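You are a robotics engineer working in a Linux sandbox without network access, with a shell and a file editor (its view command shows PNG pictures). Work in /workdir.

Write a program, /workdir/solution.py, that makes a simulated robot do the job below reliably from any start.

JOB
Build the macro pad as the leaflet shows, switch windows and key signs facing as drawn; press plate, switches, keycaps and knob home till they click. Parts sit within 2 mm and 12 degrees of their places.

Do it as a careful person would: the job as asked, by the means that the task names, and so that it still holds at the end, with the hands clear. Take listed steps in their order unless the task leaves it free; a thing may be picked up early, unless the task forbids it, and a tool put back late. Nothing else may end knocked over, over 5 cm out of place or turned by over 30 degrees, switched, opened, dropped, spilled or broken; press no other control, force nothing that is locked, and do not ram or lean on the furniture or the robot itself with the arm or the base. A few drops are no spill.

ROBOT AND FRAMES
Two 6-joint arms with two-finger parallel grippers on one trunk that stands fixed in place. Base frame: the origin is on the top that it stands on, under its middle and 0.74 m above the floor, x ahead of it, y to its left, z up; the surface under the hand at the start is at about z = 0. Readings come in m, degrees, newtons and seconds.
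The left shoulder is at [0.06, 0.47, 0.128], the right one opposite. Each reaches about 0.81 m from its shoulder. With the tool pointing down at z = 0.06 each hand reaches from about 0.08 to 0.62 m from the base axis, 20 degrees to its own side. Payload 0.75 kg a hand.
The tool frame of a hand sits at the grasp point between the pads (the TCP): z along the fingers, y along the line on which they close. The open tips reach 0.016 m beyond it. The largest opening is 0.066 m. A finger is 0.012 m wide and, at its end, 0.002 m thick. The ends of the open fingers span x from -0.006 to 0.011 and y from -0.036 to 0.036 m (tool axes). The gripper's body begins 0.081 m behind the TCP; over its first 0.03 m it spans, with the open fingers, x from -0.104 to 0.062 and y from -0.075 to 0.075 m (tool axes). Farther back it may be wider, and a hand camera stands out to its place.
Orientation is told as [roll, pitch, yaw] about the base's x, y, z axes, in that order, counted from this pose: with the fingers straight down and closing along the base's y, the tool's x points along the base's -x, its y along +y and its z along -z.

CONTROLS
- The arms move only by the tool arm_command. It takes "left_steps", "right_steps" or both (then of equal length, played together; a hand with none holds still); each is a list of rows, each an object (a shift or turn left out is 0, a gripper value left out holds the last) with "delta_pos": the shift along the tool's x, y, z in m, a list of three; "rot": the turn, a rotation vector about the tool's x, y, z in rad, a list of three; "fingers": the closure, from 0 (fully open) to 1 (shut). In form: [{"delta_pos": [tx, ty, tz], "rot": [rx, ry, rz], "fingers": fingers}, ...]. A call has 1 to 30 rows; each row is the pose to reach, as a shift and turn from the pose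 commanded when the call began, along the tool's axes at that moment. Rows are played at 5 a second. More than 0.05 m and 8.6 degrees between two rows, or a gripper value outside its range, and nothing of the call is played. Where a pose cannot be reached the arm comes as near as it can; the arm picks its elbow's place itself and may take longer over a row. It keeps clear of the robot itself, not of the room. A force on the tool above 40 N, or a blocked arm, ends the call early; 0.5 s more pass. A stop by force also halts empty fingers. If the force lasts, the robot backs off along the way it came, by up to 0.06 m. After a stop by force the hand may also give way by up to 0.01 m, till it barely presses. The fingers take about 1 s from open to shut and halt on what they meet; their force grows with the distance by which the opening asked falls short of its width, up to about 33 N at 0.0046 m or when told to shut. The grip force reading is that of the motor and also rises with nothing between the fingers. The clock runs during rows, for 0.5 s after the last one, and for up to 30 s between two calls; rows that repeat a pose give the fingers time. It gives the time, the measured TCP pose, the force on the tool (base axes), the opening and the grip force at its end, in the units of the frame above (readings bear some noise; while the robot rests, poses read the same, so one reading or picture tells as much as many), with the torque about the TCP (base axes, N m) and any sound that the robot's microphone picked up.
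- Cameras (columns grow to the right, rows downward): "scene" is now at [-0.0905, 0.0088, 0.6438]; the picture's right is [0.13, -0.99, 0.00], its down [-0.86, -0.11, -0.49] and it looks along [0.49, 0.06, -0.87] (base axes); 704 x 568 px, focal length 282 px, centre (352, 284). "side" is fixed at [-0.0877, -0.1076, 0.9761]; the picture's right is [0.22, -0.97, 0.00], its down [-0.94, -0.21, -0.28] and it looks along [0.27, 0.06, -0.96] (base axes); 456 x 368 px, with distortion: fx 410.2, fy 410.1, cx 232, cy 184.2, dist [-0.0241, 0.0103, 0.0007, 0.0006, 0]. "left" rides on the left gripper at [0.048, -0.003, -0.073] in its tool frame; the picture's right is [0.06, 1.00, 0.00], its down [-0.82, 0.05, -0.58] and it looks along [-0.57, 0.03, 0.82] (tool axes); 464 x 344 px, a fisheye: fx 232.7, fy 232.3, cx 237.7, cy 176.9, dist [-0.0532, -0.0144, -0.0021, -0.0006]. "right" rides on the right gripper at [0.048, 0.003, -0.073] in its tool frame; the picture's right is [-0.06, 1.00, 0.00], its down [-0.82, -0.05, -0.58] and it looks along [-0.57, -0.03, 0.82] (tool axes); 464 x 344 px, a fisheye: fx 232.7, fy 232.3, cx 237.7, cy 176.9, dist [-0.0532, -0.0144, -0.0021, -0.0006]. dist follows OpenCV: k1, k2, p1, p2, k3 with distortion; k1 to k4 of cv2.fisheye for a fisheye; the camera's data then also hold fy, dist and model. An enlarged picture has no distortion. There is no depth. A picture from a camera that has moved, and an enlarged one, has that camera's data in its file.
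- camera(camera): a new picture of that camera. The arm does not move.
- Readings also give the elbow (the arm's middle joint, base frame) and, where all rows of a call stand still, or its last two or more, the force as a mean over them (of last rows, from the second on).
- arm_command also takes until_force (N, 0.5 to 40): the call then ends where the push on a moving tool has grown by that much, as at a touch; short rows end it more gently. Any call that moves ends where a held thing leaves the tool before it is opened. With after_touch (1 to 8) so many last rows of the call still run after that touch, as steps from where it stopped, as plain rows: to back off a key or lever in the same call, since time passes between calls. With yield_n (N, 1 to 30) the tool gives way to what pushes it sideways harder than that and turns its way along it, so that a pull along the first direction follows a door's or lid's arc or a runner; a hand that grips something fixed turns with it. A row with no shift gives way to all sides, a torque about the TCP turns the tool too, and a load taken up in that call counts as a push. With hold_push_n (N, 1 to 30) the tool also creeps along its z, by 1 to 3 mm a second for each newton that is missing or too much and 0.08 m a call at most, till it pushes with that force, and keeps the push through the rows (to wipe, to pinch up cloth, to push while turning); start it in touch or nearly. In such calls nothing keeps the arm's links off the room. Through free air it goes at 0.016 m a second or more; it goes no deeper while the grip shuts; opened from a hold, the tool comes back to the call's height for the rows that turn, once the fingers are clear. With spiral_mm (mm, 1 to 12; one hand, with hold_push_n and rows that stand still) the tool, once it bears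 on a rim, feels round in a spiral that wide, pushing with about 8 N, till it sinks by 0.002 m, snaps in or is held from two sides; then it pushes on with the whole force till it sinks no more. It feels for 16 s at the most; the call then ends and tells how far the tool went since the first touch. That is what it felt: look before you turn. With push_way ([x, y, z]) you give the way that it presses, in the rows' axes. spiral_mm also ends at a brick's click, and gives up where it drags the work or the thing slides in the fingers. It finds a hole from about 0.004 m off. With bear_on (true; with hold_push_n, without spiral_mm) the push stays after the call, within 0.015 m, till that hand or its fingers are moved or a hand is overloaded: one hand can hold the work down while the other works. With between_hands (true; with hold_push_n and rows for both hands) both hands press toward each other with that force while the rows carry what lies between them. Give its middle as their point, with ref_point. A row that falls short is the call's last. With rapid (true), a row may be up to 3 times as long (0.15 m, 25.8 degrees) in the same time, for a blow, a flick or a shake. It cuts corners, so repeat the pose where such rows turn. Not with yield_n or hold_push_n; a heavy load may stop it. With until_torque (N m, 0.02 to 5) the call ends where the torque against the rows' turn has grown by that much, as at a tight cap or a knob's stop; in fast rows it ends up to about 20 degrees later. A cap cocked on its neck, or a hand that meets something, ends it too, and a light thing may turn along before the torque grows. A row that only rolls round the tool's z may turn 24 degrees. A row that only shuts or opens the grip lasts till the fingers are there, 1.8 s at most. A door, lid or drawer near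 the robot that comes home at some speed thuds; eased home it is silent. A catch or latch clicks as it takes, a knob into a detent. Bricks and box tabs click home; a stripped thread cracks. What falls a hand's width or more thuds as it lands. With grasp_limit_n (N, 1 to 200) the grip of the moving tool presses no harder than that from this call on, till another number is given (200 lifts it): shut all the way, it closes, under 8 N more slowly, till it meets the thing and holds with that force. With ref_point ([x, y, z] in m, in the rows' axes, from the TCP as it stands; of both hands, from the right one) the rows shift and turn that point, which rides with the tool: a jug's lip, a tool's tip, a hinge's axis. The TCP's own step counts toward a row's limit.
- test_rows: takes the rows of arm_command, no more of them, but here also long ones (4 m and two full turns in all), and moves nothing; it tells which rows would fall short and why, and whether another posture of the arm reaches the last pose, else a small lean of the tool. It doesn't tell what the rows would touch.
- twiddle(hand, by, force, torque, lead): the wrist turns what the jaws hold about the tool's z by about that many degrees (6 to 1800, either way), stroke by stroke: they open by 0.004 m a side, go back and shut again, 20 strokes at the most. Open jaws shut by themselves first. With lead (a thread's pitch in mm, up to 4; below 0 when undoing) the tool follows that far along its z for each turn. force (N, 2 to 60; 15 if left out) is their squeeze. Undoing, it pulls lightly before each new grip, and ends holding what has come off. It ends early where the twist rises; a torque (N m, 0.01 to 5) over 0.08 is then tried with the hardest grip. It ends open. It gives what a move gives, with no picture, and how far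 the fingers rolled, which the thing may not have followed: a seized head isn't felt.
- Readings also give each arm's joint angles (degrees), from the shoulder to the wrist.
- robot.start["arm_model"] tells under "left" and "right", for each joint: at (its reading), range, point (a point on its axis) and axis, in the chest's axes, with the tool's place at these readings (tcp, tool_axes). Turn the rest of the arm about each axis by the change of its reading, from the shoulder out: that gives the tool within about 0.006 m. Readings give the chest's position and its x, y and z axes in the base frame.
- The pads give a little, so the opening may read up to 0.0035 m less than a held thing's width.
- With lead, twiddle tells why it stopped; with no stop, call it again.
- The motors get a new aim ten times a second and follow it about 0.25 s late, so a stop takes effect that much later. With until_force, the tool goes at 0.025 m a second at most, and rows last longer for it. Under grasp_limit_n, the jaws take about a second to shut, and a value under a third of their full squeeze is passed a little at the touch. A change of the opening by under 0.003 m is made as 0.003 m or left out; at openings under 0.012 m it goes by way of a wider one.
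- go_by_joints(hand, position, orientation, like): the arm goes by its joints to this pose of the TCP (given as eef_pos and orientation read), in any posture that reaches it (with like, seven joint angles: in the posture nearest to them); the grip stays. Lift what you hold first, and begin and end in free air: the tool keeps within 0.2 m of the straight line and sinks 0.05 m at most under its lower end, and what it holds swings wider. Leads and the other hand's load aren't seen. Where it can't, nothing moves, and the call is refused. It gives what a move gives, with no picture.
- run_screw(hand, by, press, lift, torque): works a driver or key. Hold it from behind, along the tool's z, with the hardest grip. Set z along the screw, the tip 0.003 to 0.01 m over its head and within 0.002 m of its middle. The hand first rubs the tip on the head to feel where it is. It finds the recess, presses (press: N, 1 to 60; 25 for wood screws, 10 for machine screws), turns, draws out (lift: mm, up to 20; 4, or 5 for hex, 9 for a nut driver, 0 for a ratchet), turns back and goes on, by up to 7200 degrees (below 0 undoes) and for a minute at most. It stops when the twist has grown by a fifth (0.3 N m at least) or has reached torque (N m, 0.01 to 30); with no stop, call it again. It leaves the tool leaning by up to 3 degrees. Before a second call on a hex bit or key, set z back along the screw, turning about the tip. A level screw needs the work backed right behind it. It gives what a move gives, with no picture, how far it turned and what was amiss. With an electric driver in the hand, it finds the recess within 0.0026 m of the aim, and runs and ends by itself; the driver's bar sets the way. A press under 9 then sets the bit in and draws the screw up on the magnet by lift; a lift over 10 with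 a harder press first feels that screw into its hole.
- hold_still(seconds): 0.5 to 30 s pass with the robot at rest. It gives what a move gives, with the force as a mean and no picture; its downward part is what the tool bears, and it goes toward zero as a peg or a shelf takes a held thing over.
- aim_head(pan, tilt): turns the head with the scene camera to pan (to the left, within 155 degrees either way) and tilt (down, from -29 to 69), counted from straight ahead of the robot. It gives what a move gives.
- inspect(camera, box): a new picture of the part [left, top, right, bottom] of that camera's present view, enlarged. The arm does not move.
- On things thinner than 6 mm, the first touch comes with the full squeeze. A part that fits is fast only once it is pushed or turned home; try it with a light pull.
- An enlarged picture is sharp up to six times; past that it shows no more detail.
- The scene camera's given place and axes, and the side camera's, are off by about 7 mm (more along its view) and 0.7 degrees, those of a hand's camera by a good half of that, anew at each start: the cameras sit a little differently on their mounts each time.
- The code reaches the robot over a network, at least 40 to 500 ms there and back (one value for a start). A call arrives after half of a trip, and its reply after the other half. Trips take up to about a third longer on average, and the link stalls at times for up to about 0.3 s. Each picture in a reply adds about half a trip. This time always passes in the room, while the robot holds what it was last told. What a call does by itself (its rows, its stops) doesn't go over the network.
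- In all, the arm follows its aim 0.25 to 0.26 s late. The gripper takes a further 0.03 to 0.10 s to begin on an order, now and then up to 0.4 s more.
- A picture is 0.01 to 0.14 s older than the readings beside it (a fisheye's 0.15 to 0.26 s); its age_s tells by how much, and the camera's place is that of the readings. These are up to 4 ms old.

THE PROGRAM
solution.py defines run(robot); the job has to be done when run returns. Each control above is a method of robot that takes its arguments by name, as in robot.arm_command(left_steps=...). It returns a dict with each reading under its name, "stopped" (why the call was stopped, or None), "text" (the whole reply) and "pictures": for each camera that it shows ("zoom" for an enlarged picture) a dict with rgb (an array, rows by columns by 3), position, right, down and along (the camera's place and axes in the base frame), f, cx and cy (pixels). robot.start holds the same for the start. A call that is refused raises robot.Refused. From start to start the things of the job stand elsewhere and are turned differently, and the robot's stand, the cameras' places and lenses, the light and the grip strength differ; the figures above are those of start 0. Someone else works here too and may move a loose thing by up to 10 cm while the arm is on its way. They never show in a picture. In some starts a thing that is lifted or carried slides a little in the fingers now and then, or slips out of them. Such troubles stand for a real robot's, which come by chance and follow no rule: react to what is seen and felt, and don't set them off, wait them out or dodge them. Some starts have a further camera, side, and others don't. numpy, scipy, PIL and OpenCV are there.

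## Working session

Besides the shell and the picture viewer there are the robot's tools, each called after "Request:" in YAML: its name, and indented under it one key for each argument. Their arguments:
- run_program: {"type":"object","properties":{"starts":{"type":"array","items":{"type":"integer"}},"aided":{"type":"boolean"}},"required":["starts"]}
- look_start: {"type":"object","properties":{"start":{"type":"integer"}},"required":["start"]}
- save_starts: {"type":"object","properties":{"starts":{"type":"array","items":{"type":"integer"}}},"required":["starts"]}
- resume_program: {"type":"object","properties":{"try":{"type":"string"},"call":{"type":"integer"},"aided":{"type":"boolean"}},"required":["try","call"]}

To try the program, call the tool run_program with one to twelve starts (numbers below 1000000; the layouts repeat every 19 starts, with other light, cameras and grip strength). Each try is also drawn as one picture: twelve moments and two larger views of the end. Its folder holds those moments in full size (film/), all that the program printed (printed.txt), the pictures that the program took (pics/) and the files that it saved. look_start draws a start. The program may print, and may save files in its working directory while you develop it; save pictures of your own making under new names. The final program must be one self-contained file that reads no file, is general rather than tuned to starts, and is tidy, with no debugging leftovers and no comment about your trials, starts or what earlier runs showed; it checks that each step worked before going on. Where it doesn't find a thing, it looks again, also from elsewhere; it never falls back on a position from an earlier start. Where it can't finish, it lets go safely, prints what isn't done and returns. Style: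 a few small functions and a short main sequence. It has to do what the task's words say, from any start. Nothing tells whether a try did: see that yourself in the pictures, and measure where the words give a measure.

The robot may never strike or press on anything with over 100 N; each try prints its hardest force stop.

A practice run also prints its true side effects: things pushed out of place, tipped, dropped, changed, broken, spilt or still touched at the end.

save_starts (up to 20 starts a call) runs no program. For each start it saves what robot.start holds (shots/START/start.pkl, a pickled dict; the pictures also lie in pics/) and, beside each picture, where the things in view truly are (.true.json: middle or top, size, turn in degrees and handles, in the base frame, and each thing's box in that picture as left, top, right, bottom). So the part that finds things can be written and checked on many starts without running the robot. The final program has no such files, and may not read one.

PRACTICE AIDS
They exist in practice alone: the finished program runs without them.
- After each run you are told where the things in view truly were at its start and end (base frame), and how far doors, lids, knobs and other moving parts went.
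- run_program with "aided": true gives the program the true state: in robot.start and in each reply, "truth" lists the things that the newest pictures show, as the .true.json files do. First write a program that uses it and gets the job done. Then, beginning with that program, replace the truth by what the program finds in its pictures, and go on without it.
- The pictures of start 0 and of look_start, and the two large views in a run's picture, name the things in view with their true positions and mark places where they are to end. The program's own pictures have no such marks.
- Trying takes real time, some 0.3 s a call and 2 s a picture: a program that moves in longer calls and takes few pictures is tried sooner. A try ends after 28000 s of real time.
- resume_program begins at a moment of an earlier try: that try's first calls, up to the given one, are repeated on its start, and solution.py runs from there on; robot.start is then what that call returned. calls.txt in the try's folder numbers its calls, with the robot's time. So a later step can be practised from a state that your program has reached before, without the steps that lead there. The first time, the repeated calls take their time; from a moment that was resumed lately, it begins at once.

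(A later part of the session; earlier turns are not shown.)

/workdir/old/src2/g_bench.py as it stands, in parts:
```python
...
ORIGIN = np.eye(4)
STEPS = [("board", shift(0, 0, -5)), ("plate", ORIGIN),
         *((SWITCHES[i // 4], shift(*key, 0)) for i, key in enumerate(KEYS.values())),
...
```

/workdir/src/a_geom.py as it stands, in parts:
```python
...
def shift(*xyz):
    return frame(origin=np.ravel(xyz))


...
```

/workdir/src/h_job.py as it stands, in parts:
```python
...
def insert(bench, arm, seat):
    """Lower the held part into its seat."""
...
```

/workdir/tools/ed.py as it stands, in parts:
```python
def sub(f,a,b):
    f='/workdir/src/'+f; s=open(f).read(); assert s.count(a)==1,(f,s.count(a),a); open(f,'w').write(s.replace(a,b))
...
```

```bash
cd /workdir; cat src/g_bench.py
```

```text
# ---------------------------------------------------------------- what is on the table

STEPS = [("board", shift(0, 0, -5.5)), ("plate", ORIGIN),
         *((SWITCHES[i // 4], shift(*key, 0)) for i, key in enumerate(KEYS.values())),
         *((colour + " cap", shift(*key, 6.5)) for colour, key in KEYS.items()), ("knob", shift(*SHAFT, 3))]
# For each kind of part: where it is gripped, its width there and the sides it is gripped from; how high over
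# its seat it first touches and how high it sits before the click; where the fingertips press it.
Kind = namedtuple("Kind", "centre width yaws entry loose top")
KINDS = {"board": Kind((*SHAFT, 10), 6, range(0, 360, 45), 9, 0, None),
         "plate": Kind((0, 0, -2.3), 50, (0, 180), 16, 1.1, (-8, 10, 0)),
         "switch": Kind((0, 0, 1.2), 15.6, range(0, 360, 90), 8, .8, (0, 0, 10.3)),
         "cap": Kind((0, 0, 2.8), 18, range(0, 360, 90), 5, 1, (0, 0, 10.8)),
         "knob": Kind((0, 0, 7), 18, range(0, 360, 30), 12, 1, (0, 0, 15.1))}


def kind(name):
    return KINDS[name.split()[-1]]


@lru_cache(None)
def grips(name):
    """Tip frames, counted from the part, that close on two of its opposite faces."""
    return [back(hand_at(kind(name).centre, yaw, lean), -1 - 2 * abs(np.sin(np.radians(lean))))
            for yaw in kind(name).yaws for lean in (range(-180, 180, 6) if name in SMALL else [0])]


class Bench:
    """The robot and all that it knows of the table, in the pad frame."""

    def __init__(self, robot):
        self.robot, self.arms = robot, [Arm(robot, "left"), Arm(robot, "right")]
        self.built, self.loose, self.fixed, self.pad = [], [], [], Model(case_solids(), 1.2)
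        self.dice = np.random.default_rng(0)

    wanted = property(lambda self: list(dict(STEPS[len(self.built):])))
    ground = property(lambda self: [(GROUND, ORIGIN), (self.pad, ORIGIN)])
    standing = property(lambda self: self.fixed + [(self.pad, ORIGIN)])

    def add(self, name, seat):
        self.built.append(Part(name, seat, 1))
        self.pad = Model(self.pad.solids + placed(MODELS[name].solids, seat), 1.2)

    def park(self, but=None):
        for arm in self.arms:
            goal = arm.base @ arm.shoulder @ hand_at((200, 0, 100))
            if arm is not but and arm.miss(goal) > 30:
                arm.move(raised(arm.tip))
                if self.fixed and arm.leeway(arm.clear(arm.tip)) > 0:
                    arm.move(arm.clear(arm.tip))
                arm.move(goal)

    def overview(self):
        """One sharp picture of the table, put together from enlarged ones."""
        self.park()
        tiles = [self.robot.inspect(camera="scene", box=[u, v, u + 141, v + 114])["pictures"]["zoom"]
                 for v in (196, 306) for u in (148, 282, 416)]
        centres = np.array([(tile["cx"], tile["cy"]) for tile in tiles])
        offsets = centres.max(0) - centres
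        rgb = np.zeros((*(offsets.max(0)[::-1] + tiles[0]["rgb"].shape[:2]).astype(int), 3), "u1")
        for tile, offset in zip(tiles, offsets):
            cv2.warpAffine(tile["rgb"], np.c_[np.eye(2), offset], rgb.shape[1::-1], rgb, borderMode=cv2.BORDER_TRANSPARENT)
        return dict(tiles[0], rgb=rgb)

    def find_case(self):
        """Fix the pad frame by the case on its mat, and find the leaflet."""
        self.robot.aim_head(pan=0, tilt=60)
        picture = self.overview()
        view = View(picture, camera_pose(picture))
        jig, score = view.seek(JIG, [shift(240, 50, -TABLE) @ turn(-90 * Z)], 150, reaches=(12, 6, 3, 2, 1.5))
        print('jig', twist(jig), score)  #D
        self.head = inv(jig) @ view.pose
        base = inv(shift(*jig[:2, 3], -TABLE) @ swing(jig[:3, 2], Z) @ frame(jig[:3, :3]))
        for arm in self.arms:
            arm.base = base
        whole = View(self.robot.camera(camera="scene")["pictures"]["scene"], self.head)
        guesses = [shift(x, 205, TABLE + 3) @ turn(Z * a) for x in (-60, 40, 140) for a in range(-12, 13, 4)]
        leaflet, _ = whole.seek(LEAFLET, guesses, 70, reaches=(20, 10, 6, 5), slack=(50, 50, 1, 1, 1, 10))
        self.fixed = [(GROUND, ORIGIN), (LEAFLET, leaflet), (STAND, base)]
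        self.survey(picture)

    def calibrate(self, arm):
        """Look at the empty case from several sides, to learn the arm's errors."""
        self.park(but=arm)
        arm.find_fingers()
        for yaw, lean in ((0, 25), (55, 25), (-55, 25), (0, 0), (90, 0), (180, 0)):
            T = turn(Z * 180 * (arm.hand == "left")) @ hand_at((25, 0, 80), yaw, lean)
            if arm.leeway(T) > 0:
                arm.move(T)
                guesses = [arm.tip @ inv(arm.tip_at(e)) for e in self.dice.multivariate_normal(arm.errors, arm.doubt, 30)]
                view, spread = arm.look(0 * Z, 200), np.mean([length(T[:3, 3]) for T in guesses])
                guesses = [shift(view.pose[:3, 2] * (T[:3, 3] @ view.pose[:3, 2])) @ frame(T[:3, :3]) for T in guesses]
                seen, score = view.seek(JIG, guesses, 8 + 1.3 * spread, arm.own(), 6, reaches=(5, 4, 3, 2, 1, .6))
                show(view, 'jig %.2f' % score, (JIG, seen, arm.own()))  #D
                print('    jig', twist(seen), '%.2f' % score)  #D
                if score > .55:
                    arm.learn(seen, 0 * Z)

    def locate(self, arm, point):
        """Look at the pad, and learn from it where the hand is."""
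        others = arm.own() + self.fixed[:1]
        for reach in (4, 10):
            view = arm.look(point, 130 if len(self.built) > 1 else 170)
            seen, score = view.seek(self.pad, [ORIGIN], reach, others, reaches=(1.5, 1, .6, .4), slack=(1, 1, .5, .05, .05, .5))
            show(view, 'pad %.2f' % score, (self.pad, seen, others))  #D
            print('    pad', twist(seen), '%.2f' % score)  #D
            if score > .4:
                return arm.learn(seen, point)
        raise Trouble("the pad is not seen")

    def survey(self, picture=None):
        """Find all loose parts anew with the head's camera."""
        view = View(picture or self.overview(), self.head)
        plan, self.loose = Plan(view, (-350, 450), (-310, 220), MAT + 5), []
        plan.hide(self.fixed)
        for name in (name for name in self.wanted if name in FLAT):
            self.loose.append(plan.flat_part(name))
            plan.hide([self.loose[-1].thing])
        plan.hide([(self.pad, ORIGIN)])
        for part in plan.small_parts([name for name in self.wanted if name in SMALL], self.ground):
            self.loose.append(Part(part.name, rested(view, *part.thing, self.ground), part.score))
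        print('survey', *('%s %.2f %s;' % (p.name, p.score, p.middle[:2].round()) for p in self.loose if p.score > .3))  #D

    def look_over(self, point, height, width):
        """Hold a hand over a point, turned as it may, and look down; gives the arm and its view, if there is room."""
        for lean, arm, yaw in product((0, 20, -20, 35), self.arms, self.dice.permutation(range(0, 360, 45))):
            T = back(hand_at(point, yaw, lean), height)
            if arm.can(T) and clearance([T, raised(T)], 66, self.standing, 15) > 12:
                self.park(but=arm)
                if arm.opening < 60:
                    arm.grip(66)
                arm.travel(T)
                return arm, arm.look(point, width)

    def scan(self, name, point):
        """Find anew, with a hand's camera, what lies round a point; gives the parts of that name."""
        sight = self.look_over(point, *((80, 240) if name in FLAT else (45, 120)))
        if not sight:
            return []
        arm, view = sight
        plan = Plan(view, *np.add.outer(point[:2], (-100, 100) if name in FLAT else (-60, 60)), point[2])
        plan.hide(arm.own())
        if name in FLAT:
            found = [plan.flat_part(name, arm.own())]
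            self.loose = [part for part in self.loose if part.name != name]
        else:
            plan.hide(self.fixed)
            found = plan.small_parts(self.wanted, self.ground, arm.own(), 10, [point])
            found = [Part(part.name, rested(view, *part.thing, self.ground), part.score) for part in found
                     if part.score > .33 and length(part.middle - point) < 50
                     and all(length(part.middle - other.middle) > 7 for other in self.built[2:])]
            self.loose = [part for part in self.loose if length(part.middle - point) > 30
                          and all(length(part.middle - other.middle) > 14 for other in found)]
        show(view, ' '.join('%s %.2f' % (p.name[:5], p.score) for p in found), *((*p.thing, arm.own()) for p in found))  #D
        print('   ', CALLS[0], arm.hand, 'scan', point.round(), *('%s %.2f %s t%.0f;' % (p.name, p.score, p.middle.round(), angle(p.pose[:3, 2], Z)) for p in found))  #D
        self.loose += found
        return [part for part in found if part.name == name and part.score > SURE]

    def look_again(self, arm, part):
        """The part as the hand's camera sees it from close by."""
        view = arm.look(part.middle, 140 if part.name in FLAT else 55)
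        if part.name in FLAT:
            seen = Part(part.name, *view.seek(part.model, [part.pose], 8, arm.own(), slack=(8, 4)))
        else:
            seen = recognise(view, part.middle, [part.name], self.ground, arm.own())
        show(view, 'again %.2f' % seen.score, (*seen.thing, arm.own()))  #D
        print('   ', CALLS[0], 'again', twist(inv(part.pose) @ seen.pose), '%.2f' % seen.score)  #D
        return seen

    def fits(self, arm, name, grip, seat):
        """Whether a part that is held like this can go straight to its seat."""
        T = seat @ grip
        return leaning(grip) < 20 and arm.can(T) and clearance([T], kind(name).width + 3, self.standing) > 0

    def choose_grip(self, part, seat):
        """The cheapest cost, arm and grip for a part; one that needs no second grip is far cheaper."""
        opening, options = kind(part.name).width + 8, [(np.inf, None, None)]
        near = [other.thing for other in self.loose if 11 < length(other.middle - part.middle) < 110]
        for grip in grips(part.name):
            T = part.pose @ grip
            arms = [arm for arm in self.arms if leaning(T) < LEAN + 2 and arm.can(T)]
            path = [back(T, d) for d in (0, 12, LOOK)]
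            if arms and (room := clearance(path, opening, self.standing)) > .3:
                cost = leaning(grip) + .3 * leaning(T) + 25 * max(0, 1 - room, 2 - clearance(path, opening, near))
                options += [(cost + 100 * (not self.fits(arm, part.name, grip, seat)) + 2 * max(0, 10 - arm.leeway(T))
                             + min(.2 * arm.miss(path[-1]), 10), arm, grip) for arm in arms]
        return min(options, key=lambda option: option[0])

    def leads(self, name, seat, troubled):
        """Where to look for a part: where one was seen, on the pad, where a new survey shows one, and all over."""
        def named():
            parts = [part for part in self.loose if part.name == name and (part.score > SURE or name in FLAT)]
            parts.sort(key=lambda part: min(self.choose_grip(part, seat)[0], 300) - 100 * part.score)
            return [part.middle for part in parts]
        if not troubled:
            yield from named()
        if troubled and name in SMALL:
            yield from sorted((np.array([x, 0, 5]) for x in (-55, 0, 55)), key=lambda point: length(point - seat[:3, 3]))
        self.survey()
        yield from named()
        yield from sorted((part.middle for part in self.loose if part.score < .5 or part.name == "knob"), key=length)
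        grid = [np.array([x, y, MAT + 5]) for x in range(-280, 421, 70) for y in range(-245, 176, 70)]
        yield from sorted(grid, key=length)

    def free_spots(self, part):
        """Points where the ground is level and empty round a part of that size, the nearest to the case first."""
        cells = np.stack(np.meshgrid(np.arange(-280, 350, 5), np.arange(-220, 170, 5), [0.]), -1)[:, :, 0]
        things = self.standing + [other.thing for other in self.loose]
        level = cells[..., 2] = heights(cells.reshape(-1, 3), things).reshape(cells.shape[:2])
        size = int(length(part.model.corners - part.model.middle).max() + 16) // 5 * 2 + 1
        ring = cv2.getStructuringElement(cv2.MORPH_ELLIPSE, (size, size))
        free = (cv2.morphologyEx(level, cv2.MORPH_GRADIENT, ring) < .5) & (level < MAT + 1)
        return sorted(cells[::4, ::4][free[::4, ::4]], key=length)
```

```bash
cd /workdir; cat src/h_job.py tools/tail.py tools/mk.sh tools/ed.py tools/vs.py
```

```text
# ---------------------------------------------------------------- the job


def find(bench, name, seat, troubled):
    """The handiest part of that name that a hand's camera sees."""
    for point in bench.leads(name, seat, troubled):
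        costs = {part: bench.choose_grip(part, seat)[0] for part in bench.scan(name, point)}
        if min(costs.values(), default=np.inf) < np.inf:
            return min(costs, key=costs.get)
    raise Trouble("it is nowhere within reach")


def check_grip(arm):
    """Make sure that the hand still holds its part, and see how the part sits in it."""
    name, model = arm.held.name, arm.held.model
    if not -4.5 < arm.opening - kind(name).width < 1.5:
        said(arm, 'bad opening')  #D
        raise Trouble("the fingers do not hold it")
    view, held = arm.look(carry(arm.tip, arm.held.middle), 130 if name in FLAT else 40), Model(placed(model.solids, arm.held.pose), 1 if name in FLAT else .5)
    T, score = view.seek(held, [arm.tip], 5, arm.own()[:1], slack=(3, .5, 3, 1, 1 if name == "knob" else 6, 3))
    show(view, 'held %.2f' % score, (held, T, arm.own()[:1]))  #D
    print('   ', CALLS[0], 'held', twist(inv(arm.tip) @ T), '%.2f' % score, 'w %.1f' % arm.opening)  #D
    if score < .35:
        raise Trouble("it is not seen in the fingers")
    arm.held.pose = inv(arm.tip) @ T @ arm.held.pose


def pick(bench, part, seat):
    """Take up a part; gives the arm that holds it."""
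    for count in range(4):
        cost, arm, grip = bench.choose_grip(part, seat)
        if not arm or part.score < SURE - .05:
            raise Trouble("it is not where it was seen")
        print('   ', CALLS[0], 'grip', '%.0f' % cost, arm.hand, 'lean %.0f in part %.0f' % (leaning(part.pose @ grip), leaning(grip)))  #D
        if count and arm.miss(back(part.pose @ grip, LOOK)) < 10:
            break
        bench.park(but=arm)
        arm.grip(kind(part.name).width + 8)
        arm.travel(back(part.pose @ grip, LOOK))
        exact = bench.look_again(arm, part)
        part.pose, part.score = exact.pose, exact.score
        if part.name in SMALL:
            part.pose = shift(-Z * np.clip(drop(*part.thing, bench.ground), -4, 4)) @ part.pose
    goal = exact.pose @ grip
    arm.settle(back(goal, 10), 1)
    if arm.reach(back(goal, 2.5), 8):
        said(arm, 'blocked')  #D
        raise Trouble("something is in the fingers' way")
    arm.move(goal)
    said(arm, 'down'); print('    miss', twist(inv(goal) @ arm.tip))  #D
    arm.grip(0)
    said(arm, 'grip')  #D
    bench.loose.remove(part)
    arm.held = Part(part.name, inv(arm.tip) @ exact.pose, 1)
    arm.held.pose[1, 3] -= carry(arm.held.pose, kind(part.name).centre)[1]
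    arm.move(shift(25 * Z) @ arm.tip)
    check_grip(arm)
    return arm


def let_go(arm):
    """Open the fingers a little and draw them back."""
    arm.grip(max(kind(arm.held.name).width, arm.opening) + 4)
    arm.held = None
    arm.move(back(arm.tip, 20))


def set_down(bench, arm, seat):
    """Put the held part on a free spot, as upright as the hand can, where it is easy to take again."""
    held, options = arm.held, []
    for spot, yaw in product(bench.free_spots(held), bench.dice.permutation(range(0, 360, 45))):
        T = righted(shift(spot) @ turn(Z * yaw) @ inv(held.pose), LEAN - 2)
        T = shift(Z * (spot[2] - carry(T @ held.pose, held.model.corners)[:, 2].min())) @ T
        if arm.can(T, 8) and clearance([shift(4 * Z) @ T], arm.opening + 6, bench.standing) > 2:
            part = Part(held.name, T @ held.pose, 1)
            options.append((bench.choose_grip(part, seat)[0], T, part))
            if len(options) == 10:
                break
    if not options:
        raise Trouble("there is no free spot for it")
    _, goal, part = min(options, key=lambda option: option[0])
    print('   ', CALLS[0], 'set down', twist(part.pose), 'tilt %.0f' % angle(part.pose[:3, 2], Z), np.array([o[0] for o in options]))  #D
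    arm.travel(shift(25 * Z) @ goal)
    arm.settle(shift(7 * Z) @ goal, 2)
    arm.reach(shift(-6 * Z) @ goal, 3)
    said(arm, 'landed'); where(arm, part.pose)  #D
    let_go(arm)
    bench.loose.append(part)


def fetch(bench, name, seat, troubled):
    """Take up a part, and take it anew till it is held so that it can go to its seat; gives the arm."""
    for _ in range(6):
        arm = pick(bench, find(bench, name, seat, troubled), seat)
        checkpoint(bench)  #D
        if bench.fits(arm, name, inv(arm.held.pose), seat):
            return arm
        set_down(bench, arm, seat)
        troubled = False
    raise Trouble("it cannot be gripped the right way")


def insert(bench, arm, seat):
    """Lower the held part into its seat."""
    def over(height):
        return shift(Z * height) @ seat @ inv(arm.held.pose)

    def height():
        return (arm.tip @ arm.held.pose - seat)[2, 3] - part.loose
    part = kind(arm.held.name)
    arm.travel(over(part.entry + 22))
    for _ in range(4):
        arm.move(over(part.entry + 8))
        check_grip(arm)
        bench.locate(arm, seat[:3, 3])
        arm.settle(over(part.entry + 2), .5)
        arm.reach(over(-3), 4)
        said(arm, 'reach'); where(arm, seat)  #D
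        if height() > 1.5 and (height() < 8 or arm.held.name in SMALL):
            arm.push(8, spiral_mm=2)
            said(arm, 'spiral'); where(arm, seat)  #D
        if height() < 1.5:
            arm.push(12)
            said(arm, 'push'); where(arm, seat)  #D
            return let_go(arm)
    raise Trouble("it does not go in")


def press_home(bench, arm, top):
    """Press on a point of the pad with shut fingers, harder and harder till it clicks."""
    goal = shift(top) @ frame(righted(arm.tip)[:3, :3])
    arm.move(back(goal, 20))
    arm.grip(0)
    bench.locate(arm, top)
    arm.settle(back(goal, 5), .7)
    arm.reach(back(goal, -4), 4)
    said(arm, 'touch')  #D
    for force in (12, 20, 30):
        if not arm.clicked:
            arm.push(force)
            said(arm, 'press %d' % force)  #D
    if not arm.clicked:
        arm.reach(back(arm.tip, -8), 12)
        said(arm, 'press hard')  #D
    arm.move(back(goal, 20))


def check_seat(bench, arm, name, seat):
    """Make sure by a look that the part sits in its place."""
    arm.move(shift(Z * 15) @ arm.tip)
    arm.grip(66)
    view, others = arm.look(seat[:3, 3], 170 if name in FLAT else 110), arm.own()
    pad, _ = view.seek(bench.pad, [ORIGIN], 4, others + [(MODELS[name], seat)], slack=(1, 1, .5, .05, .05, .5))
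    T, score = view.seek(MODELS[name], [pad @ seat], 4, others + [(bench.pad, pad)], slack=(2, 3))
    off = twist(inv(pad @ seat) @ T)
    show(view, 'seat %.2f' % score, (MODELS[name], T, others + [(bench.pad, pad)]), (bench.pad, pad, others + [(MODELS[name], T)]))  #D
    print('   ', CALLS[0], 'seated', off, '%.2f' % score, 'clicked', arm.clicked)  #D
    if not arm.clicked and (score < .4 or length(off / [2, 2, 2.5, 5, 5, 8]) > 1):
        raise Trouble("it is not in its seat")


def recover(bench, seat):
    """Lift the hands out of the work, and put down what they still hold."""
    for arm in bench.arms:
        if arm.held and arm.opening < 1.5:
            arm.held = None
        if arm.tip[2, 3] < HIGH - 15:
            arm.move(back(arm.tip, 15))
        if arm.held:
            set_down(bench, arm, seat)


def install(bench, name, seat):
    for attempt in range(6):
        print('=== step', len(bench.built), name, 'attempt', attempt, 'call', CALLS[0])  #D
        try:
            arm = fetch(bench, name, seat, attempt > 0)
            arm.clicked = False
            insert(bench, arm, seat)
            if kind(name).top and not arm.clicked:
                press_home(bench, arm, carry(seat, kind(name).top))
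            check_seat(bench, arm, name, seat)
            return bench.add(name, seat)
        except (Trouble, bench.robot.Refused) as trouble:
            print(f"{name}: {trouble}")
            recover(bench, seat)
    raise Trouble(f"the {name} could not be fitted")

# ================= development tail
import pickle, time, os, glob
np.set_printoptions(precision=2,suppress=True,linewidth=170)
import builtins
def print(*a,**k):
    with open('log.txt','a') as f: builtins.print(*a,file=f)
    if a and isinstance(a[0],str) and a[0].startswith(('Not done','Done')): builtins.print(*a)
NOTES={}; CALLS=[0]
class Counted:
    def __init__(s,robot): s.r=robot; s.start=robot.start; s.Refused=robot.Refused
    def __getattr__(s,k):
        f=getattr(s.r,k)
        def g(**kw):
            CALLS[0]+=1
            try: r=f(**kw)
            except s.Refused as e: print('   REFUSED',CALLS[0],k,e,kw.get('position'),kw.get('orientation')); raise
            st=r.get('stopped') or ''
            if st and 'as much as was asked' not in st: print('   STOP',CALLS[0],k,st[:150])
            for l in r.get('text','').split('\n'):
                if 'heard' in l: print('   HEARD',CALLS[0],l[:100])
            return r
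        return g
def draw(view,things,s=1):
    im=cv2.resize((255*np.clip(view.soft@np.linalg.inv(OPPONENT),0,1)**1.6).astype('u1'),None,fx=s,fy=s,interpolation=cv2.INTER_CUBIC)
    for (m,t,oth),col in zip(things,[(0,255,0),(255,0,255),(0,255,255),(255,255,0)]*19):
        Q,n,c=view.outline(m,t,oth); uv=view.pixels(carry(t,Q))
        for u in uv:
            u=np.round((u+.5)*s-.5).astype(int); im[max(u[1],0):u[1]+1,max(u[0],0):u[0]+2]=col
    return im
def show(view,label,*things):
    im=draw(view,[(t[0],t[1],t[2] if len(t)>2 else ()) for t in things]); cv2.putText(im,f'{CALLS[0]} {label}',(3,14),0,.5,(255,255,0),1)
    n=CALLS[0]; k=len(glob.glob(f'v{n:04d}*.jpg'))
    cv2.imwrite(f'v{n:04d}_{k}.jpg',im[...,::-1],[1,90])
def note(A,reply,camera):
    NOTES[CALLS[0]]=dict(hand=A.hand,pose=camera,tip=A.tip,opening=A.opening,held=A.held and (A.held.name,A.held.pose),truth=reply.get('truth'))
    pickle.dump(NOTES,open('notes.pkl','wb'))
def said(A,label=''):
    t=A.reply['text']; print('   ',CALLS[0],label,'tip',twist(A.tip@DOWN),'F',A.force,'w %.1f'%A.opening,'t %.0f'%A.reply['time_s'],(A.reply['stopped'] or '')[:90],'|',[l[:200] for l in t.split('\n') if not l.startswith(('left_','right_','time_s','chest','head','stopped')) and 'joints allow' not in l and 'heard' not in l])
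def truth(B,what):
    r=B.robot.camera(camera='scene'); print('    truth',[(t['name'],t['centre'],t['yaw'],t['tilt'],t['foot_top_z']) for t in r.get('truth',[]) if what in t['name']])
def where(A,seat): print('    part off',twist(inv(seat)@A.tip@A.held.pose))
def checkpoint(B):
    d={k:v for k,v in B.__dict__.items() if k not in('robot','arms','loose','fixed','pad','built')}
    d['_arms']=[{k:v for k,v in A.__dict__.items() if k not in('robot','held')}|{'held':A.held and A.held.__dict__} for A in B.arms]
    for a in d['_arms']: a['reply']={k:v for k,v in a['reply'].items() if k!='pictures'}; a['lens']=dict(a['lens'],rgb=np.zeros((344,464,0)))
    d['built']=[(p.name,p.pose) for p in B.built]; d['_loose']=[p.__dict__ for p in B.loose]; d['_fixed']=[t[1] for t in B.fixed]; d['_n']=CALLS[0]
    pickle.dump(d,open(f'state{CALLS[0]:04d}.pkl','wb')); print('== checkpoint',CALLS[0],'built',len(B.built),'cpu %.0f'%time.process_time())
def restore(robot,run,n):
    d=pickle.load(open(glob.glob(f'/workdir/runs/{run}*/state{n:04d}.pkl')[0],'rb')); B=Bench.__new__(Bench); B.robot=robot; CALLS[0]=d.pop('_n'); B.arms=[]
    for a in d.pop('_arms'):
        A=Arm.__new__(Arm); A.__dict__.update(a); A.robot=robot; A.held=A.held and Part(**A.held); B.arms.append(A)
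    B.loose=[Part(**p) for p in d.pop('_loose')]; B.fixed=list(zip((GROUND,LEAFLET,STAND),d.pop('_fixed')))
    built=d.pop('built'); B.__dict__.update(d); B.built=[]; B.pad=Model(case_solids(),1.2)
    for name,seat in built: B.add(name,seat)
    return B

def main(robot,run=None,n=None,last=19):
    if run: B=restore(Counted(robot),run,n)
    else:
        B=Bench(Counted(robot)); B.find_case()
        for A in B.arms[::-1]: B.calibrate(A)
    try:
        for name,seat in STEPS[len(B.built):last]:
            checkpoint(B); install(B,name,seat)
        checkpoint(B); B.park(); print('Done',len(B.built),'calls',CALLS[0],'cpu %.0f'%time.process_time())
    except Trouble as e: print('Not done',len(B.built),e)
#!/bin/bash
# mk.sh ["args of main"] : development build
cd /workdir; cat src/*.py tools/tail.py > solution.py; echo "def run(robot): main(robot${1:+,$1})" >> solution.py; python3 -m pyflakes solution.py 2>/dev/null | grep -v "redefin\|unused"; python3 -c "import solution"
def sub(f,a,b):
    f='/workdir/src/'+f; s=open(f).read(); assert s.count(a)==1,(f,s.count(a),a); open(f,'w').write(s.replace(a,b))
def between(f,a,b,new):
    """replace from the start of a up to (not including) b; b None = to the end"""
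    f='/workdir/src/'+f; s=open(f).read(); assert s.count(a)==1,(f,s.count(a),a); i=s.index(a); j=len(s) if b is None else s.index(b,i+len(a)); open(f,'w').write(s[:i]+new+s[j:])
import sys,glob,numpy as np,cv2
sys.path.insert(0,'/workdir/tools')
from mont import mont
d=glob.glob('/workdir/runs/%03d_start%s*'%(int(sys.argv[1]),sys.argv[2]))[0]
fs=sorted(glob.glob(d+'/v*.jpg'))
if len(sys.argv)>3 and sys.argv[3]!='all':
    sel=set(eval('np.r_['+sys.argv[3]+']')); fs=[f for f in fs if int(f.split('/')[-1][1:5]) in sel]
ims=[cv2.imread(f) for f in fs]; ims=[i[...,::-1] for i in ims if i is not None]
ims=[cv2.resize(i,(464,464*i.shape[0]//i.shape[1]),interpolation=cv2.INTER_AREA) if i.shape[1]>464 and len(ims)>1 else i for i in ims]
mont(ims,n=int(sys.argv[4]) if len(sys.argv)>4 else 4,scale=float(sys.argv[5]) if len(sys.argv)>5 else 1)
```

```bash
cd /workdir; cat > /tmp/e.py <<'E'
import sys; sys.path.insert(0,'/workdir/tools')
from ed import *
sub('g_bench.py','shift(0, 0, -5.5)','shift(0, 0, -5)')
sub('g_bench.py','16, 1.1, (-8, 10, 0)','16, 2, (-8, 10, 0)')
sub('g_bench.py','''        T = seat @ grip
        return leaning''','''        T = shift(2.5 * Z) @ seat @ grip
        return leaning''')
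E
python3 /tmp/e.py; tools/mk.sh "run='025',n=202"; ls runs/ | tail -3
```

```text
024_start47
024_start50
025_start1
```

Request:
resume_program:
  try: "025_start1"
  call: 202

```text
start 1: the program crashed; ended at 1466 s after 637 calls; force stops 0; side effects: mp switch3 is still touched; picture: runs/026_start1/film.png
truly, at the start (base frame, m): green circuit board middle [0.178, 0.251, 0.02], turned -161.0 degrees; brass switch plate middle [0.35, 0.245, 0.018], turned -90.0 degrees; red pad switch middle [0.361, 0.052, 0.019], turned -53.0 degrees; red pad switch middle [0.434, 0.133, 0.009], turned -47.0 degrees; red pad switch middle [0.41, -0.068, 0.019], turned -98.0 degrees; red pad switch middle [0.405, -0.308, 0.008], turned 7.0 degrees; blue pad switch middle [0.41, -0.105, 0.019], turned 162.0 degrees; blue pad switch middle [0.334, -0.063, 0.019], turned 62.0 degrees; blue pad switch middle [0.378, -0.043, 0.019], turned 152.0 degrees; blue pad switch middle [0.321, -0.172, 0.017], turned -10.0 degrees; white pad keycap middle [0.222, 0.097, 0.016], turned -90.0 degrees; green pad keycap middle [0.17, -0.143, 0.006], turned -78.0 degrees; teal pad keycap middle [0.162, -0.286, 0.006], turned -145.0 degrees; purple pad keycap middle [0.122, -0.094, 0.006], turned -178.0 degrees; red pad keycap middle [0.301, -0.298, 0.006], turned -131.0 degrees; yellow pad keycap middle [0.21, -0.19, 0.016], turned -159.0 degrees
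truly, at the end (base frame, m): green circuit board middle [0.29, 0.051, 0.033], turned -90.0 degrees; brass switch plate middle [0.29, 0.052, 0.028], turned -90.0 degrees; red pad switch middle [0.28, 0.114, 0.03], turned -91.0 degrees; red pad switch middle [0.434, 0.133, 0.009], turned -47.0 degrees; red pad switch middle [0.28, 0.095, 0.03], turned -90.0 degrees; red pad switch middle [0.348, 0.031, 0.125], turned -45.0 degrees; blue pad switch middle [0.41, -0.104, 0.019], turned 162.0 degrees; blue pad switch middle [0.334, -0.062, 0.019], turned 62.0 degrees; blue pad switch middle [0.378, -0.042, 0.019], turned 152.0 degrees; blue pad switch middle [0.321, -0.171, 0.017], turned -10.0 degrees; white pad keycap middle [0.222, 0.098, 0.016], turned -90.0 degrees; green pad keycap middle [0.17, -0.143, 0.006], turned -78.0 degrees; teal pad keycap middle [0.162, -0.286, 0.006], turned -145.0 degrees; purple pad keycap middle [0.122, -0.094, 0.006], turned -178.0 degrees; red pad keycap middle [0.301, -0.298, 0.006], turned -131.0 degrees; yellow pad keycap middle [0.21, -0.189, 0.016], turned -159.0 degrees
         ^^^^^^^^^^^^^^^^^^^^^^^^^^^^^^^^^^^^^^^^^^^^^^^^^^^^^^^^^^^^^^^^^^^^^^^^^^^^^^^^^^^^^^^^^^^^
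  File "solution.py", line 689, in order
    self.reply = control(**arguments)
                 ~~~~~~~^^^^^^^^^^^^^
  File "solution.py", line 1179, in g
    try: r=f(**kw)
           ~^^^^^^
           ~~~~~~~~~~~~^^
Refused: it found no way there; nothing moved

During handling of the above exception, another exception occurred:

Traceback (most recent call last):
  File "solution.py", line 1231, in run
    def run(robot): main(robot,run='025',n=202)
                    ~~~~^^^^^^^^^^^^^^^^^^^^^^^
  File "solution.py", line 1228, in main
    checkpoint(B); install(B,name,seat)
                   ~~~~~~~^^^^^^^^^^^^^
  File "solution.py", line 1162, in install
    recover(bench, seat)
    ~~~~~~~^^^^^^^^^^^^^
  File "solution.py", line 1146, in recover
    set_down(bench, arm, seat)
    ~~~~~~~~^^^^^^^^^^^^^^^^^^
  File "solution.py", line 1059, in set_down
    arm.travel(shift(25 * Z) @ goal)
    ~~~~~~~~~~^^^^^^^^^^^^^^^^^^^^^^
  File "solution.py", line 738, in travel
    self.move(T)
    ~~~~~~~~~^^^
  File "solution.py", line 715, in move
    self.send(aim)
    ~~~~~~~~~^^^^^
  File "solution.py", line 696, in send
    self.order(self.robot.go_by_joints, hand=self.hand, position=(T[:3, 3] / 1000).tolist(), like=like.tolist(),
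    ~~~~~~~~~~^^^^^^^^^^^^^^^^^^^^^^^^^^^^^^^^^^^^^^^^^^^^^^^^^^^^^^^^^^^^^^^^^^^^^^^^^^^^^^^^^^^^^^^^^^^^^^^^^^
  File "solution.py", line 689, in order
    self.reply = control(**arguments)
                 ~~~~~~~^^^^^^^^^^^^^
  File "solution.py", line 1179, in g
    try: r=f(**kw)
           ~^^^^^^
Refused: it found no way there; nothing moved
```

```bash
cd /workdir; cut -c1-210 runs/026_start1/log.txt
```

```text
== checkpoint 202 built 3 cpu 1
=== step 3 red switch attempt 0 call 202
    207 left scan [-84. 146. -20.] red switch 0.80 [-84. 144. -20.] t2;
    207 grip 228 left lean 37 in part 36
    214 again [-0.13 -0.55  1.34  1.75 -1.42 -0.25] 0.41
red switch: it is not where it was seen
=== step 3 red switch attempt 1 call 215
    221 left scan [-55   0   5]
    224 left scan [0 0 5]
    227 left scan [55  0  5]
survey red cap 0.84 [348.  12.]; yellow cap 0.84 [240. -79.]; orange cap 0.83 [112. -91.]; teal cap 0.79 [ 335. -128.]; red switch 0.76 [358. 116.]; purple cap 0.73 [ 144. -168.]; red switch 0.67 [-84. 146.]; b
    241 right scan [118. 122. -10.] red switch 0.47 [118. 120. -10.] t1; blue switch 0.45 [ 95.  91. -10.] t35; knob 0.34 [113. 142. -20.] t90;
    241 grip 37 right lean 13 in part 12
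    248 again [-0.55 -0.1   0.06 -1.18 -1.59  0.74] 0.40
    248 grip 42 right lean 11 in part 12
      settled 1 [ 0.9  -0.34  0.35 -0.16 -0.02 -0.13]
    252 down tip [117.14 120.32 -12.28   0.46  11.13  -8.01] F [1.7 0.9 1.4] w 23.6 t 447  | []
    miss [-0.1   0.66  0.74 -0.15 -0.02 -0.16]
    253 grip tip [117.16 120.21 -12.9    0.45  11.04  -8.01] F [1.1 1.6 4. ] w 14.4 t 448  | []
    255 held [-1.6  -0.5   2.11 -1.35 -4.01 -0.46] 0.54 w 14.4
== checkpoint 255 built 3 cpu 101
    261 held [ 0.41  0.06 -1.17 -0.22 -1.25  0.05] 0.46 w 14.4
    pad [ 0.8  -1.24  0.05  0.    0.01 -0.27] 0.69
      settled 11 [ 0.61  0.02 -0.68  0.13  0.41  0.05]
    285 reach tip [-43.94  -9.36   3.57  -1.52  17.43   0.17] F [-1.9 -3.4 -0.8] w 14.4 t 479 stopped in row 4 (right hand): the force on the tool changed by as much as was asked; the  | []
    part off [ 0.17 -0.29  3.9  -0.03  0.29  0.26]
    286 spiral tip [-44.12  -9.24   1.43  -0.92  18.23   0.14] F [-1.3 -2.8 12.5] w 14.4 t 497  | ['the right tool went since the first touch: [-0.0006, -0.0008, -0.0023]']
    part off [-0.01 -0.18  1.73  0.55  1.09  0.14]
    287 push tip [-44.26  -9.17   1.37  -0.96  18.51   0.44] F [-0.5 -0.2 12.5] w 14.4 t 499  | []
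    part off [-0.15 -0.1   1.67  0.56  1.38  0.44]
red switch: out of reach
=== step 3 red switch attempt 2 call 290
    297 left scan [-55   0   5]
    300 left scan [0 0 5] knob 0.35 [ 1. -7.  9.] t90;
    303 left scan [55  0  5]
survey red cap 0.84 [348.  12.]; orange cap 0.84 [112. -91.]; yellow cap 0.83 [240. -79.]; teal cap 0.79 [ 335. -128.]; red switch 0.76 [358. 116.]; purple cap 0.73 [ 144. -168.]; red switch 0.67 [-84. 146.]; b
    317 left scan [-84. 146. -20.] red switch 0.80 [-84. 144. -20.] t2;
    325 right scan [358. 116. -22.] red switch 0.62 [358. 114. -22.] t104;
    325 grip 187 right lean 32 in part 72
    332 again [ 1.11  0.03  1.71 -0.6   0.61 -0.24] 0.67
    332 grip 182 right lean 33 in part 72
      settled 1 [-0.51 -0.78  0.04  0.19 -0.07 -0.12]
    336 down tip [ 357.56  115.26  -24.83   48.93    2.12 -166.46] F [1.1 1.  1.9] w 23.6 t 613  | []
    miss [-0.17 -0.14 -0.08 -0.18  0.11  0.11]
    337 grip tip [ 358.14  115.62  -25.7    49.01    2.35 -166.2 ] F [1.  2.  3.2] w 14.4 t 615  | []
    339 held [ 0.22 -0.18  0.53 -0.16  0.93  0.08] 0.69 w 14.4
== checkpoint 339 built 3 cpu 191
    339 set down [ 19.81  79.82  -9.91 -16.   -38.25 130.49] tilt 33 [19.82 19.82 19.82 19.82 19.82 32.4  24.02 19.82 19.82 19.82]
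      settled 2 [ 1.48 -0.11  1.46  0.07 -0.22  0.17]
    350 landed tip [  16.49   78.48   -6.42  -47.09  -18.62 -128.02] F [ 2.1  0.7 -0.2] w 14.4 t 631 stopped in row 3 (right hand): the force on the tool changed by as much as was asked; the  | []
    part off [ 1.57 -2.41  4.23  0.11 -0.46 -0.28]
    360 left scan [19. 79. -9.] red switch 0.73 [20. 82. -9.] t33;
    360 grip 15 left lean 33 in part 0
    367 again [-0.59  2.77 -0.28 23.56  1.23 -0.18] 0.40
    367 grip 5 left lean 9 in part 0
    370 again [  0.3   -1.99  -0.07 -21.95   0.28   0.18] 0.67
    370 grip 12 left lean 31 in part 0
    373 again [-0.24  2.91 -0.28 25.59  0.1  -0.4 ] 0.40
    373 grip 4 left lean 6 in part 0
    376 again [  0.51  -2.21   0.77 -25.46  -0.57   0.44] 0.74
      settled 1 [ 0.75  0.02 -0.41 -0.13 -0.12 -0.22]
    380 down tip [ 19.49  81.73  -9.81  11.37 -29.74  38.95] F [-3.9  3.7  0.9] w 23.2 t 676  | []
    miss [ 0.31  0.14 -0.23 -0.11  0.09 -0.04]
    381 grip tip [ 20.02  82.48  -9.67  11.57 -29.87  38.79] F [-2.8  3.4  1. ] w 13.7 t 677  | []
    383 held [-0.1  -0.01  1.56  0.21  5.28  0.14] 0.57 w 13.7
== checkpoint 383 built 3 cpu 202
    389 held [ 0.01  0.02 -0.02 -0.05 -0.94 -0.07] 0.59 w 13.7
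    pad [ 0.5  -0.01 -0.65  0.    0.    0.1 ] 0.65
   HEARD 391 heard: snap
      settled 12 [ 1.15  2.01 -8.24 -0.88  0.65  0.22]
    415 reach tip [-40.79  -8.    19.92  -1.99  -4.29 -90.  ] F [-1.   1.4  0.8] w 13.7 t 709 stopped in row 3 (left hand): the force on the tool changed by as much as was asked; the c | []
    part off [ 2.13  1.82 18.31  0.46 -1.1   0.07]
    416 spiral tip [-38.47  -6.55  16.86  -1.33  -4.51 -90.6 ] F [-1.7  3.3  8. ] w 13.7 t 727  | ['the left tool went since the first touch: [0.0002, -0.0003, 0.0]']
    part off [ 4.46  3.28 15.25  0.75 -1.68 -0.5 ]
    418 held [ 0.02  0.04 -0.63  0.   -4.9  -0.08] 0.59 w 13.7
    pad [-0.75 -0.56 -0.52 -0.   -0.    0.37] 0.62
      settled 12 [ 0.08  3.3  -6.1  -0.82  0.36  0.08]
    444 reach tip [-39.53  -9.9   17.3    1.65  -0.38 -90.21] F [-0.8  1.4  0.7] w 13.7 t 752 stopped in row 2 (left hand): the force on the tool changed by as much as was asked; the c | []
    part off [ 3.41 -0.07 16.33  0.36 -0.92 -0.08]
    445 spiral tip [-37.08  -8.62  17.56   2.5   -0.61 -90.92] F [-0.3  1.1 12.5] w 13.3 t 770  | ['the left tool went since the first touch: [0.0005, -0.0006, 0.0]']
    part off [ 5.87  1.21 16.59  0.76 -1.6  -0.8 ]
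    447 held [ 0.06 -0.02  0.9  -0.34  4.85  0.17] 0.59 w 13.7
    pad [-0.48  0.35 -0.05 -0.   -0.   -0.13] 0.65
      settled 12 [-0.92  3.42 -5.49 -0.75  0.41  0.37]
    473 reach tip [-39.23 -10.19  17.63  -2.28  -3.84 -90.18] F [-1.3  2.3 -1. ] w 13.3 t 796 stopped in row 3 (left hand): the force on the tool changed by as much as was asked; the c | []
    part off [ 3.71 -0.36 15.76  0.52 -0.98 -0.2 ]
    474 spiral tip [-37.78  -9.17  17.48  -0.98  -4.2  -90.77] F [ 3.  -2.7 12. ] w 13.3 t 813  | ['the left tool went since the first touch: [0.0001, -0.0002, 0.0]']
    part off [ 5.2   0.68 15.61  1.12 -2.06 -0.74]
    476 held [ 0.03 -0.03  0.12 -0.41  0.29  0.14] 0.65 w 13.3
    pad [-0.12 -0.2  -0.16  0.   -0.    0.07] 0.62
      settled 12 [-0.96  3.59 -5.89 -0.69  0.5   0.34]
    502 reach tip [-39.14 -10.31  18.03  -3.04  -3.55 -89.94] F [-0.9  1.7 -0.1] w 13.3 t 839 stopped in row 3 (left hand): the force on the tool changed by as much as was asked; the c | []
    part off [ 3.75 -0.45 16.03  0.5  -0.72 -0.09]
    503 spiral tip [-38.15  -9.44  17.86  -2.36  -3.76 -90.32] F [-1.7  3.2 10.5] w 13.3 t 856  | ['the left tool went since the first touch: [0.0001, -0.0003, 0.0]']
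    part off [ 4.77  0.42 15.86  0.81 -1.3  -0.45]
red switch: it does not go in
    504 set down [ 20.    80.   -11.43  -0.     0.   -90.  ] tilt 0 [10. 10. 10. 10. 10. 10. 10. 10. 10. 10.]
      settled 1 [-0.42  0.06  0.23 -0.12  0.01 -0.09]
    511 landed tip [  19.78   80.26   -7.01   -7.35    0.44 -179.63] F [ 1.5 -1.3  1.7] w 12.9 t 870 stopped in row 3 (left hand): the force on the tool changed by as much as was asked; the c | []
    part off [-0.25  0.09  2.41  0.02 -0.11  0.09]
=== step 3 red switch attempt 3 call 513
    519 left scan [-55   0   5]
    522 left scan [0 0 5] knob 0.36 [-45. -11.   9.] t90;
    525 left scan [55  0  5]
survey red cap 0.84 [348.  12.]; yellow cap 0.84 [239. -80.]; orange cap 0.83 [111. -91.]; teal cap 0.79 [ 335. -128.]; purple cap 0.73 [ 144. -168.]; red switch 0.67 [-84. 146.]; red switch 0.66 [14. 79.]; blu
    539 left scan [ 14.  79. -11.] red switch 0.77 [ 13.  79. -11.] t34;
    539 grip 16 left lean 34 in part 0
    546 again [ 1.09  1.6   1.11 -2.96  0.84 -0.9 ] 0.62
    546 grip 10 left lean 31 in part 0
      settled 1 [-0.47 -0.55  0.36  0.16  0.01 -0.13]
    550 down tip [  14.12   78.2    -9.78   45.22    5.02 -163.44] F [-2.3  3.2  0.8] w 23.9 t 971  | []
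    miss [-0.33  0.1  -0.27 -0.   -0.07 -0.03]
    551 grip tip [  14.74   78.07   -9.87   45.39    4.9  -163.43] F [-2.7  2.8  1.3] w 14.1 t 972  | []
    553 held [-0.27  0.01  1.05  0.09  5.25 -0.1 ] 0.57 w 14.1
== checkpoint 553 built 3 cpu 295
    559 held [-0.84 -0.12  1.35  0.64 -6.41  0.1 ] 0.50 w 14.1
    pad [-0.36 -0.28 -0.1   0.01 -0.    0.04] 0.62
      settled 12 [ 1.11  3.33 -4.4  -0.76  0.43  0.09]
    585 reach tip [-39.38  -7.21  17.04   2.6   -0.07 -90.02] F [-1.3  1.5 -1.3] w 14.1 t 1006 stopped in row 3 (left hand): the force on the tool changed by as much as was asked; the c | []
    part off [ 3.43  1.04 14.56  0.43 -0.86 -0.1 ]
    586 spiral tip [-37.96  -6.16  16.84   4.16  -0.37 -90.45] F [ 1.8 -3.3 12.1] w 14.1 t 1024  | ['the left tool went since the first touch: [0.0002, 0.0, 0.0]']
    part off [ 4.88  2.12 14.34  1.24 -2.04 -0.56]
    588 held [ 0.87  0.04 -1.74 -1.19  0.37  0.71] 0.56 w 13.7
    pad [-0.12  0.19 -0.31  0.   -0.   -0.07] 0.67
      settled 12 [ 2.19  2.8  -6.92 -0.67  0.49  0.13]
    614 reach tip [-39.73  -6.78  17.63   1.43   0.46 -89.15] F [-0.9  1.6 -2.3] w 13.7 t 1050 stopped in row 3 (left hand): the force on the tool changed by as much as was asked; the c | []
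    part off [ 3.09  2.29 16.91  0.41 -0.96  0.05]
    615 spiral tip [-37.67  -5.41  17.73   2.61   0.4  -89.06] F [ 3.9 -4.4  7.7] w 13.7 t 1067  | ['the left tool went since the first touch: [0.0004, -0.0003, 0.0]']
    part off [ 5.17  3.67 17.    1.13 -1.75  0.12]
    617 held [ 0.02  0.04  0.2  -0.47 -0.35 -0.71] 0.58 w 13.7
    pad [-0.32 -0.2   0.03  0.    0.   -0.  ] 0.68
      settled 12 [ 1.89  3.19 -6.69 -0.93  0.54  0.12]
    643 reach tip [-39.35  -7.33  17.69   1.5    1.16 -89.95] F [-1.6  0.8 -0.3] w 13.7 t 1092 stopped in row 2 (left hand): the force on the tool changed by as much as was asked; the c | []
    part off [ 3.52  1.77 16.77  0.55 -1.03 -0.05]
    644 spiral tip [-37.5   -5.85  17.6    3.22   0.87 -90.38] F [ 4.1 -5.9 10.1] w 13.7 t 1110  | ['the left tool went since the first touch: [0.0001, 0.0, 0.0001]']
    part off [ 5.38  3.26 16.68  1.46 -2.31 -0.52]
    646 held [-0.02  0.    0.26 -0.08  0.08 -0.  ] 0.58 w 13.7
    pad [-0.15 -0.14  0.02  0.    0.    0.02] 0.67
      settled 12 [ 1.81  3.17 -6.23 -0.81  0.63  0.03]
    672 reach tip [-39.36  -7.37  17.58   1.34   1.32 -89.96] F [-0.2  1.1  1.1] w 13.7 t 1135 stopped in row 3 (left hand): the force on the tool changed by as much as was asked; the c | []
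    part off [ 3.51  1.71 16.4   0.63 -0.91 -0.06]
    673 spiral tip [-37.58  -6.11  17.78   2.83   1.1  -90.38] F [ 3.  -4.9 11.2] w 13.7 t 1152  | ['the left tool went since the first touch: [0.0003, -0.0003, 0.0001]']
    part off [ 5.3   2.99 16.6   1.44 -1.99 -0.51]
red switch: it does not go in
    674 set down [  20.     80.    -11.43    0.      0.   -135.  ] tilt 0 [10. 10. 10. 10. 10. 10. 10. 10. 10. 10.]
      settled 1 [-1.5   0.27  2.18 -0.12 -0.1  -0.23]
    681 landed tip [ 19.16  80.95  -7.26  -1.57  -0.56 135.49] F [-1.  -0.2 -0.6] w 13.3 t 1165 stopped in row 3 (left hand): the force on the tool changed by as much as was asked; the c | []
    part off [-0.09 -1.73  3.   -0.1  -0.02  0.42]
=== step 3 red switch attempt 4 call 683
    689 left scan [-55   0   5]
    692 left scan [0 0 5] knob 0.38 [-9. -7.  9.] t90;
    695 left scan [55  0  5]
survey red cap 0.84 [348.  12.]; yellow cap 0.84 [238. -80.]; orange cap 0.84 [111. -91.]; teal cap 0.80 [ 335. -128.]; purple cap 0.73 [ 144. -168.]; red switch 0.67 [-84. 146.]; red switch 0.66 [17. 80.]; blu
    709 left scan [ 17.  80. -10.] red switch 0.63 [ 19.  80. -10.] t1;
    709 grip 2 left lean 1 in part 0
    712 again [ 0.07 -1.09  3.32  0.41 -0.4  -1.04] 0.71
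    712 grip 0 left lean 1 in part 0
      settled 1 [ 0.09  0.14 -0.66 -0.16 -0.14 -0.04]
    716 down tip [ 18.49  79.94  -8.96   0.36   0.41 -44.78] F [ 4.9 -6.2  0. ] w 23.6 t 1255  | []
    miss [-0.21 -0.41  1.11  0.15  0.05  0.21]
    717 grip tip [ 19.05  79.41  -9.29   0.38   0.18 -44.69] F [ 4.4 -5.5 -0.1] w 14.4 t 1256  | []
    719 held [-1.01 -0.06  1.27 -0.68  4.1   0.57] 0.60 w 14.4
== checkpoint 719 built 3 cpu 380
    725 held [ 0.2   0.01  0.54 -0.19  4.78 -0.1 ] 0.57 w 14.4
    pad [ 0.   -0.1   1.07  0.01  0.01 -0.22] 0.58
      settled 12 [ 3.12 -2.74 -3.03  0.53 -0.03  0.3 ]
    751 reach tip [-39.5  -13.07  12.38   5.86  -8.53  89.79] F [-0.1  0.5 -0.1] w 14.1 t 1289 stopped in row 3 (left hand): the force on the tool changed by as much as was asked; the c | []
    part off [ 3.43 -3.54 11.85  0.15 -0.78 -0.43]
    752 spiral tip [-37.02 -12.02  11.74   5.64 -10.1   88.71] F [ 1.5 -4.  10.9] w 14.1 t 1307  | ['the left tool went since the first touch: [0.0001, 0.0, -0.0002]']
    part off [ 5.93 -2.48 11.22  1.04 -1.83 -1.54]
    754 held [ 1.08 -0.04  1.47 -0.16 -4.15  0.05] 0.30 w 14.1
red switch: it is not seen in the fingers
    755 set down [ 20.    80.   -11.43  -0.    -0.    45.  ] tilt 0 [10. 10. 10. 10. 10. 10. 10. 10. 10. 10.]
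      settled 1 [-0.17  0.38  2.3  -0.11  0.17 -0.03]
    762 landed tip [ 20.33  81.1  -12.22   9.78  -5.95 135.09] F [-0.5 -0.1  0.4] w 14.1 t 1319 stopped in row 6 (left hand): the force on the tool changed by as much as was asked; the c | []
    part off [ 1.08  0.55 -1.32 -0.16 -0.49  0.02]
=== step 3 red switch attempt 5 call 764
    770 left scan [-55   0   5] knob 0.35 [-61.  -6.  15.] t90;
    773 left scan [0 0 5] knob 0.36 [-45. -10.   9.] t90;
    776 left scan [55  0  5]
survey yellow cap 0.84 [238. -80.]; red cap 0.84 [348.  12.]; orange cap 0.84 [111. -91.]; teal cap 0.80 [ 335. -128.]; red switch 0.76 [19. 81.]; purple cap 0.74 [ 144. -168.]; red switch 0.66 [-84. 146.]; blu
    790 left scan [ 19.  81. -10.] red switch 0.73 [ 21.  83. -10.] t34;
    790 grip 28 right lean 40 in part 6
    799 again [-1.73 -0.53 -2.41 -0.31 -2.87  0.22] 0.72
    799 grip 35 right lean 43 in part 12
    806 again [  2.12   0.91  -1.53   2.12 -26.87  -2.41] 0.46
    806 grip 11 left lean 4 in part 0
    815 again [ 1.62 -0.65  1.98 -2.23 30.75  2.34] 0.69
    815 grip 28 right lean 41 in part 6
    824 again [-1.67 -0.06 -2.48  0.02 -3.44  0.01] 0.73
      settled 3 [ 0.21  0.7  -0.78 -0.07 -0.05  0.12]
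    832 down tip [ 18.96  80.15 -11.4  -14.08  35.27  43.29] F [-6.4 -6.2  0.5] w 23.6 t 1457  | []
    miss [ 0.24 -0.36 -0.71 -0.09 -0.06  0.01]
    833 grip tip [ 18.87  80.04 -11.5  -14.12  35.26  43.38] F [-2.7 -2.3  1. ] w 13.7 t 1458  | []
    835 held [ 0.48 -0.13  1.05  1.12 10.38 -1.4 ] 0.59 w 13.7
== checkpoint 835 built 3 cpu 464
    835 set down [ 20.    80.   -11.43   0.    -0.   180.  ] tilt 0 [10. 10. 10. 10. 10. 10. 10. 10. 10. 10.]
   REFUSED 838 go_by_joints it found no way there; nothing moved [0.3531166587154427, 0.025759733653053615, 0.11609895964368641] [2.4224516885734344, -4.445423134062552, 89.21010452308322]
red switch: it found no way there; nothing moved
    838 set down [ 20.    80.   -11.43   0.     0.   135.  ] tilt 0 [10. 10. 10. 10. 10. 10. 10. 10. 10. 10.]
   REFUSED 839 go_by_joints it found no way there; nothing moved [0.3550040167802466, 0.02628172131062172, 0.11584616490127553] [2.1465707464818444, -3.8700403271451944, 44.06789701855914]
```

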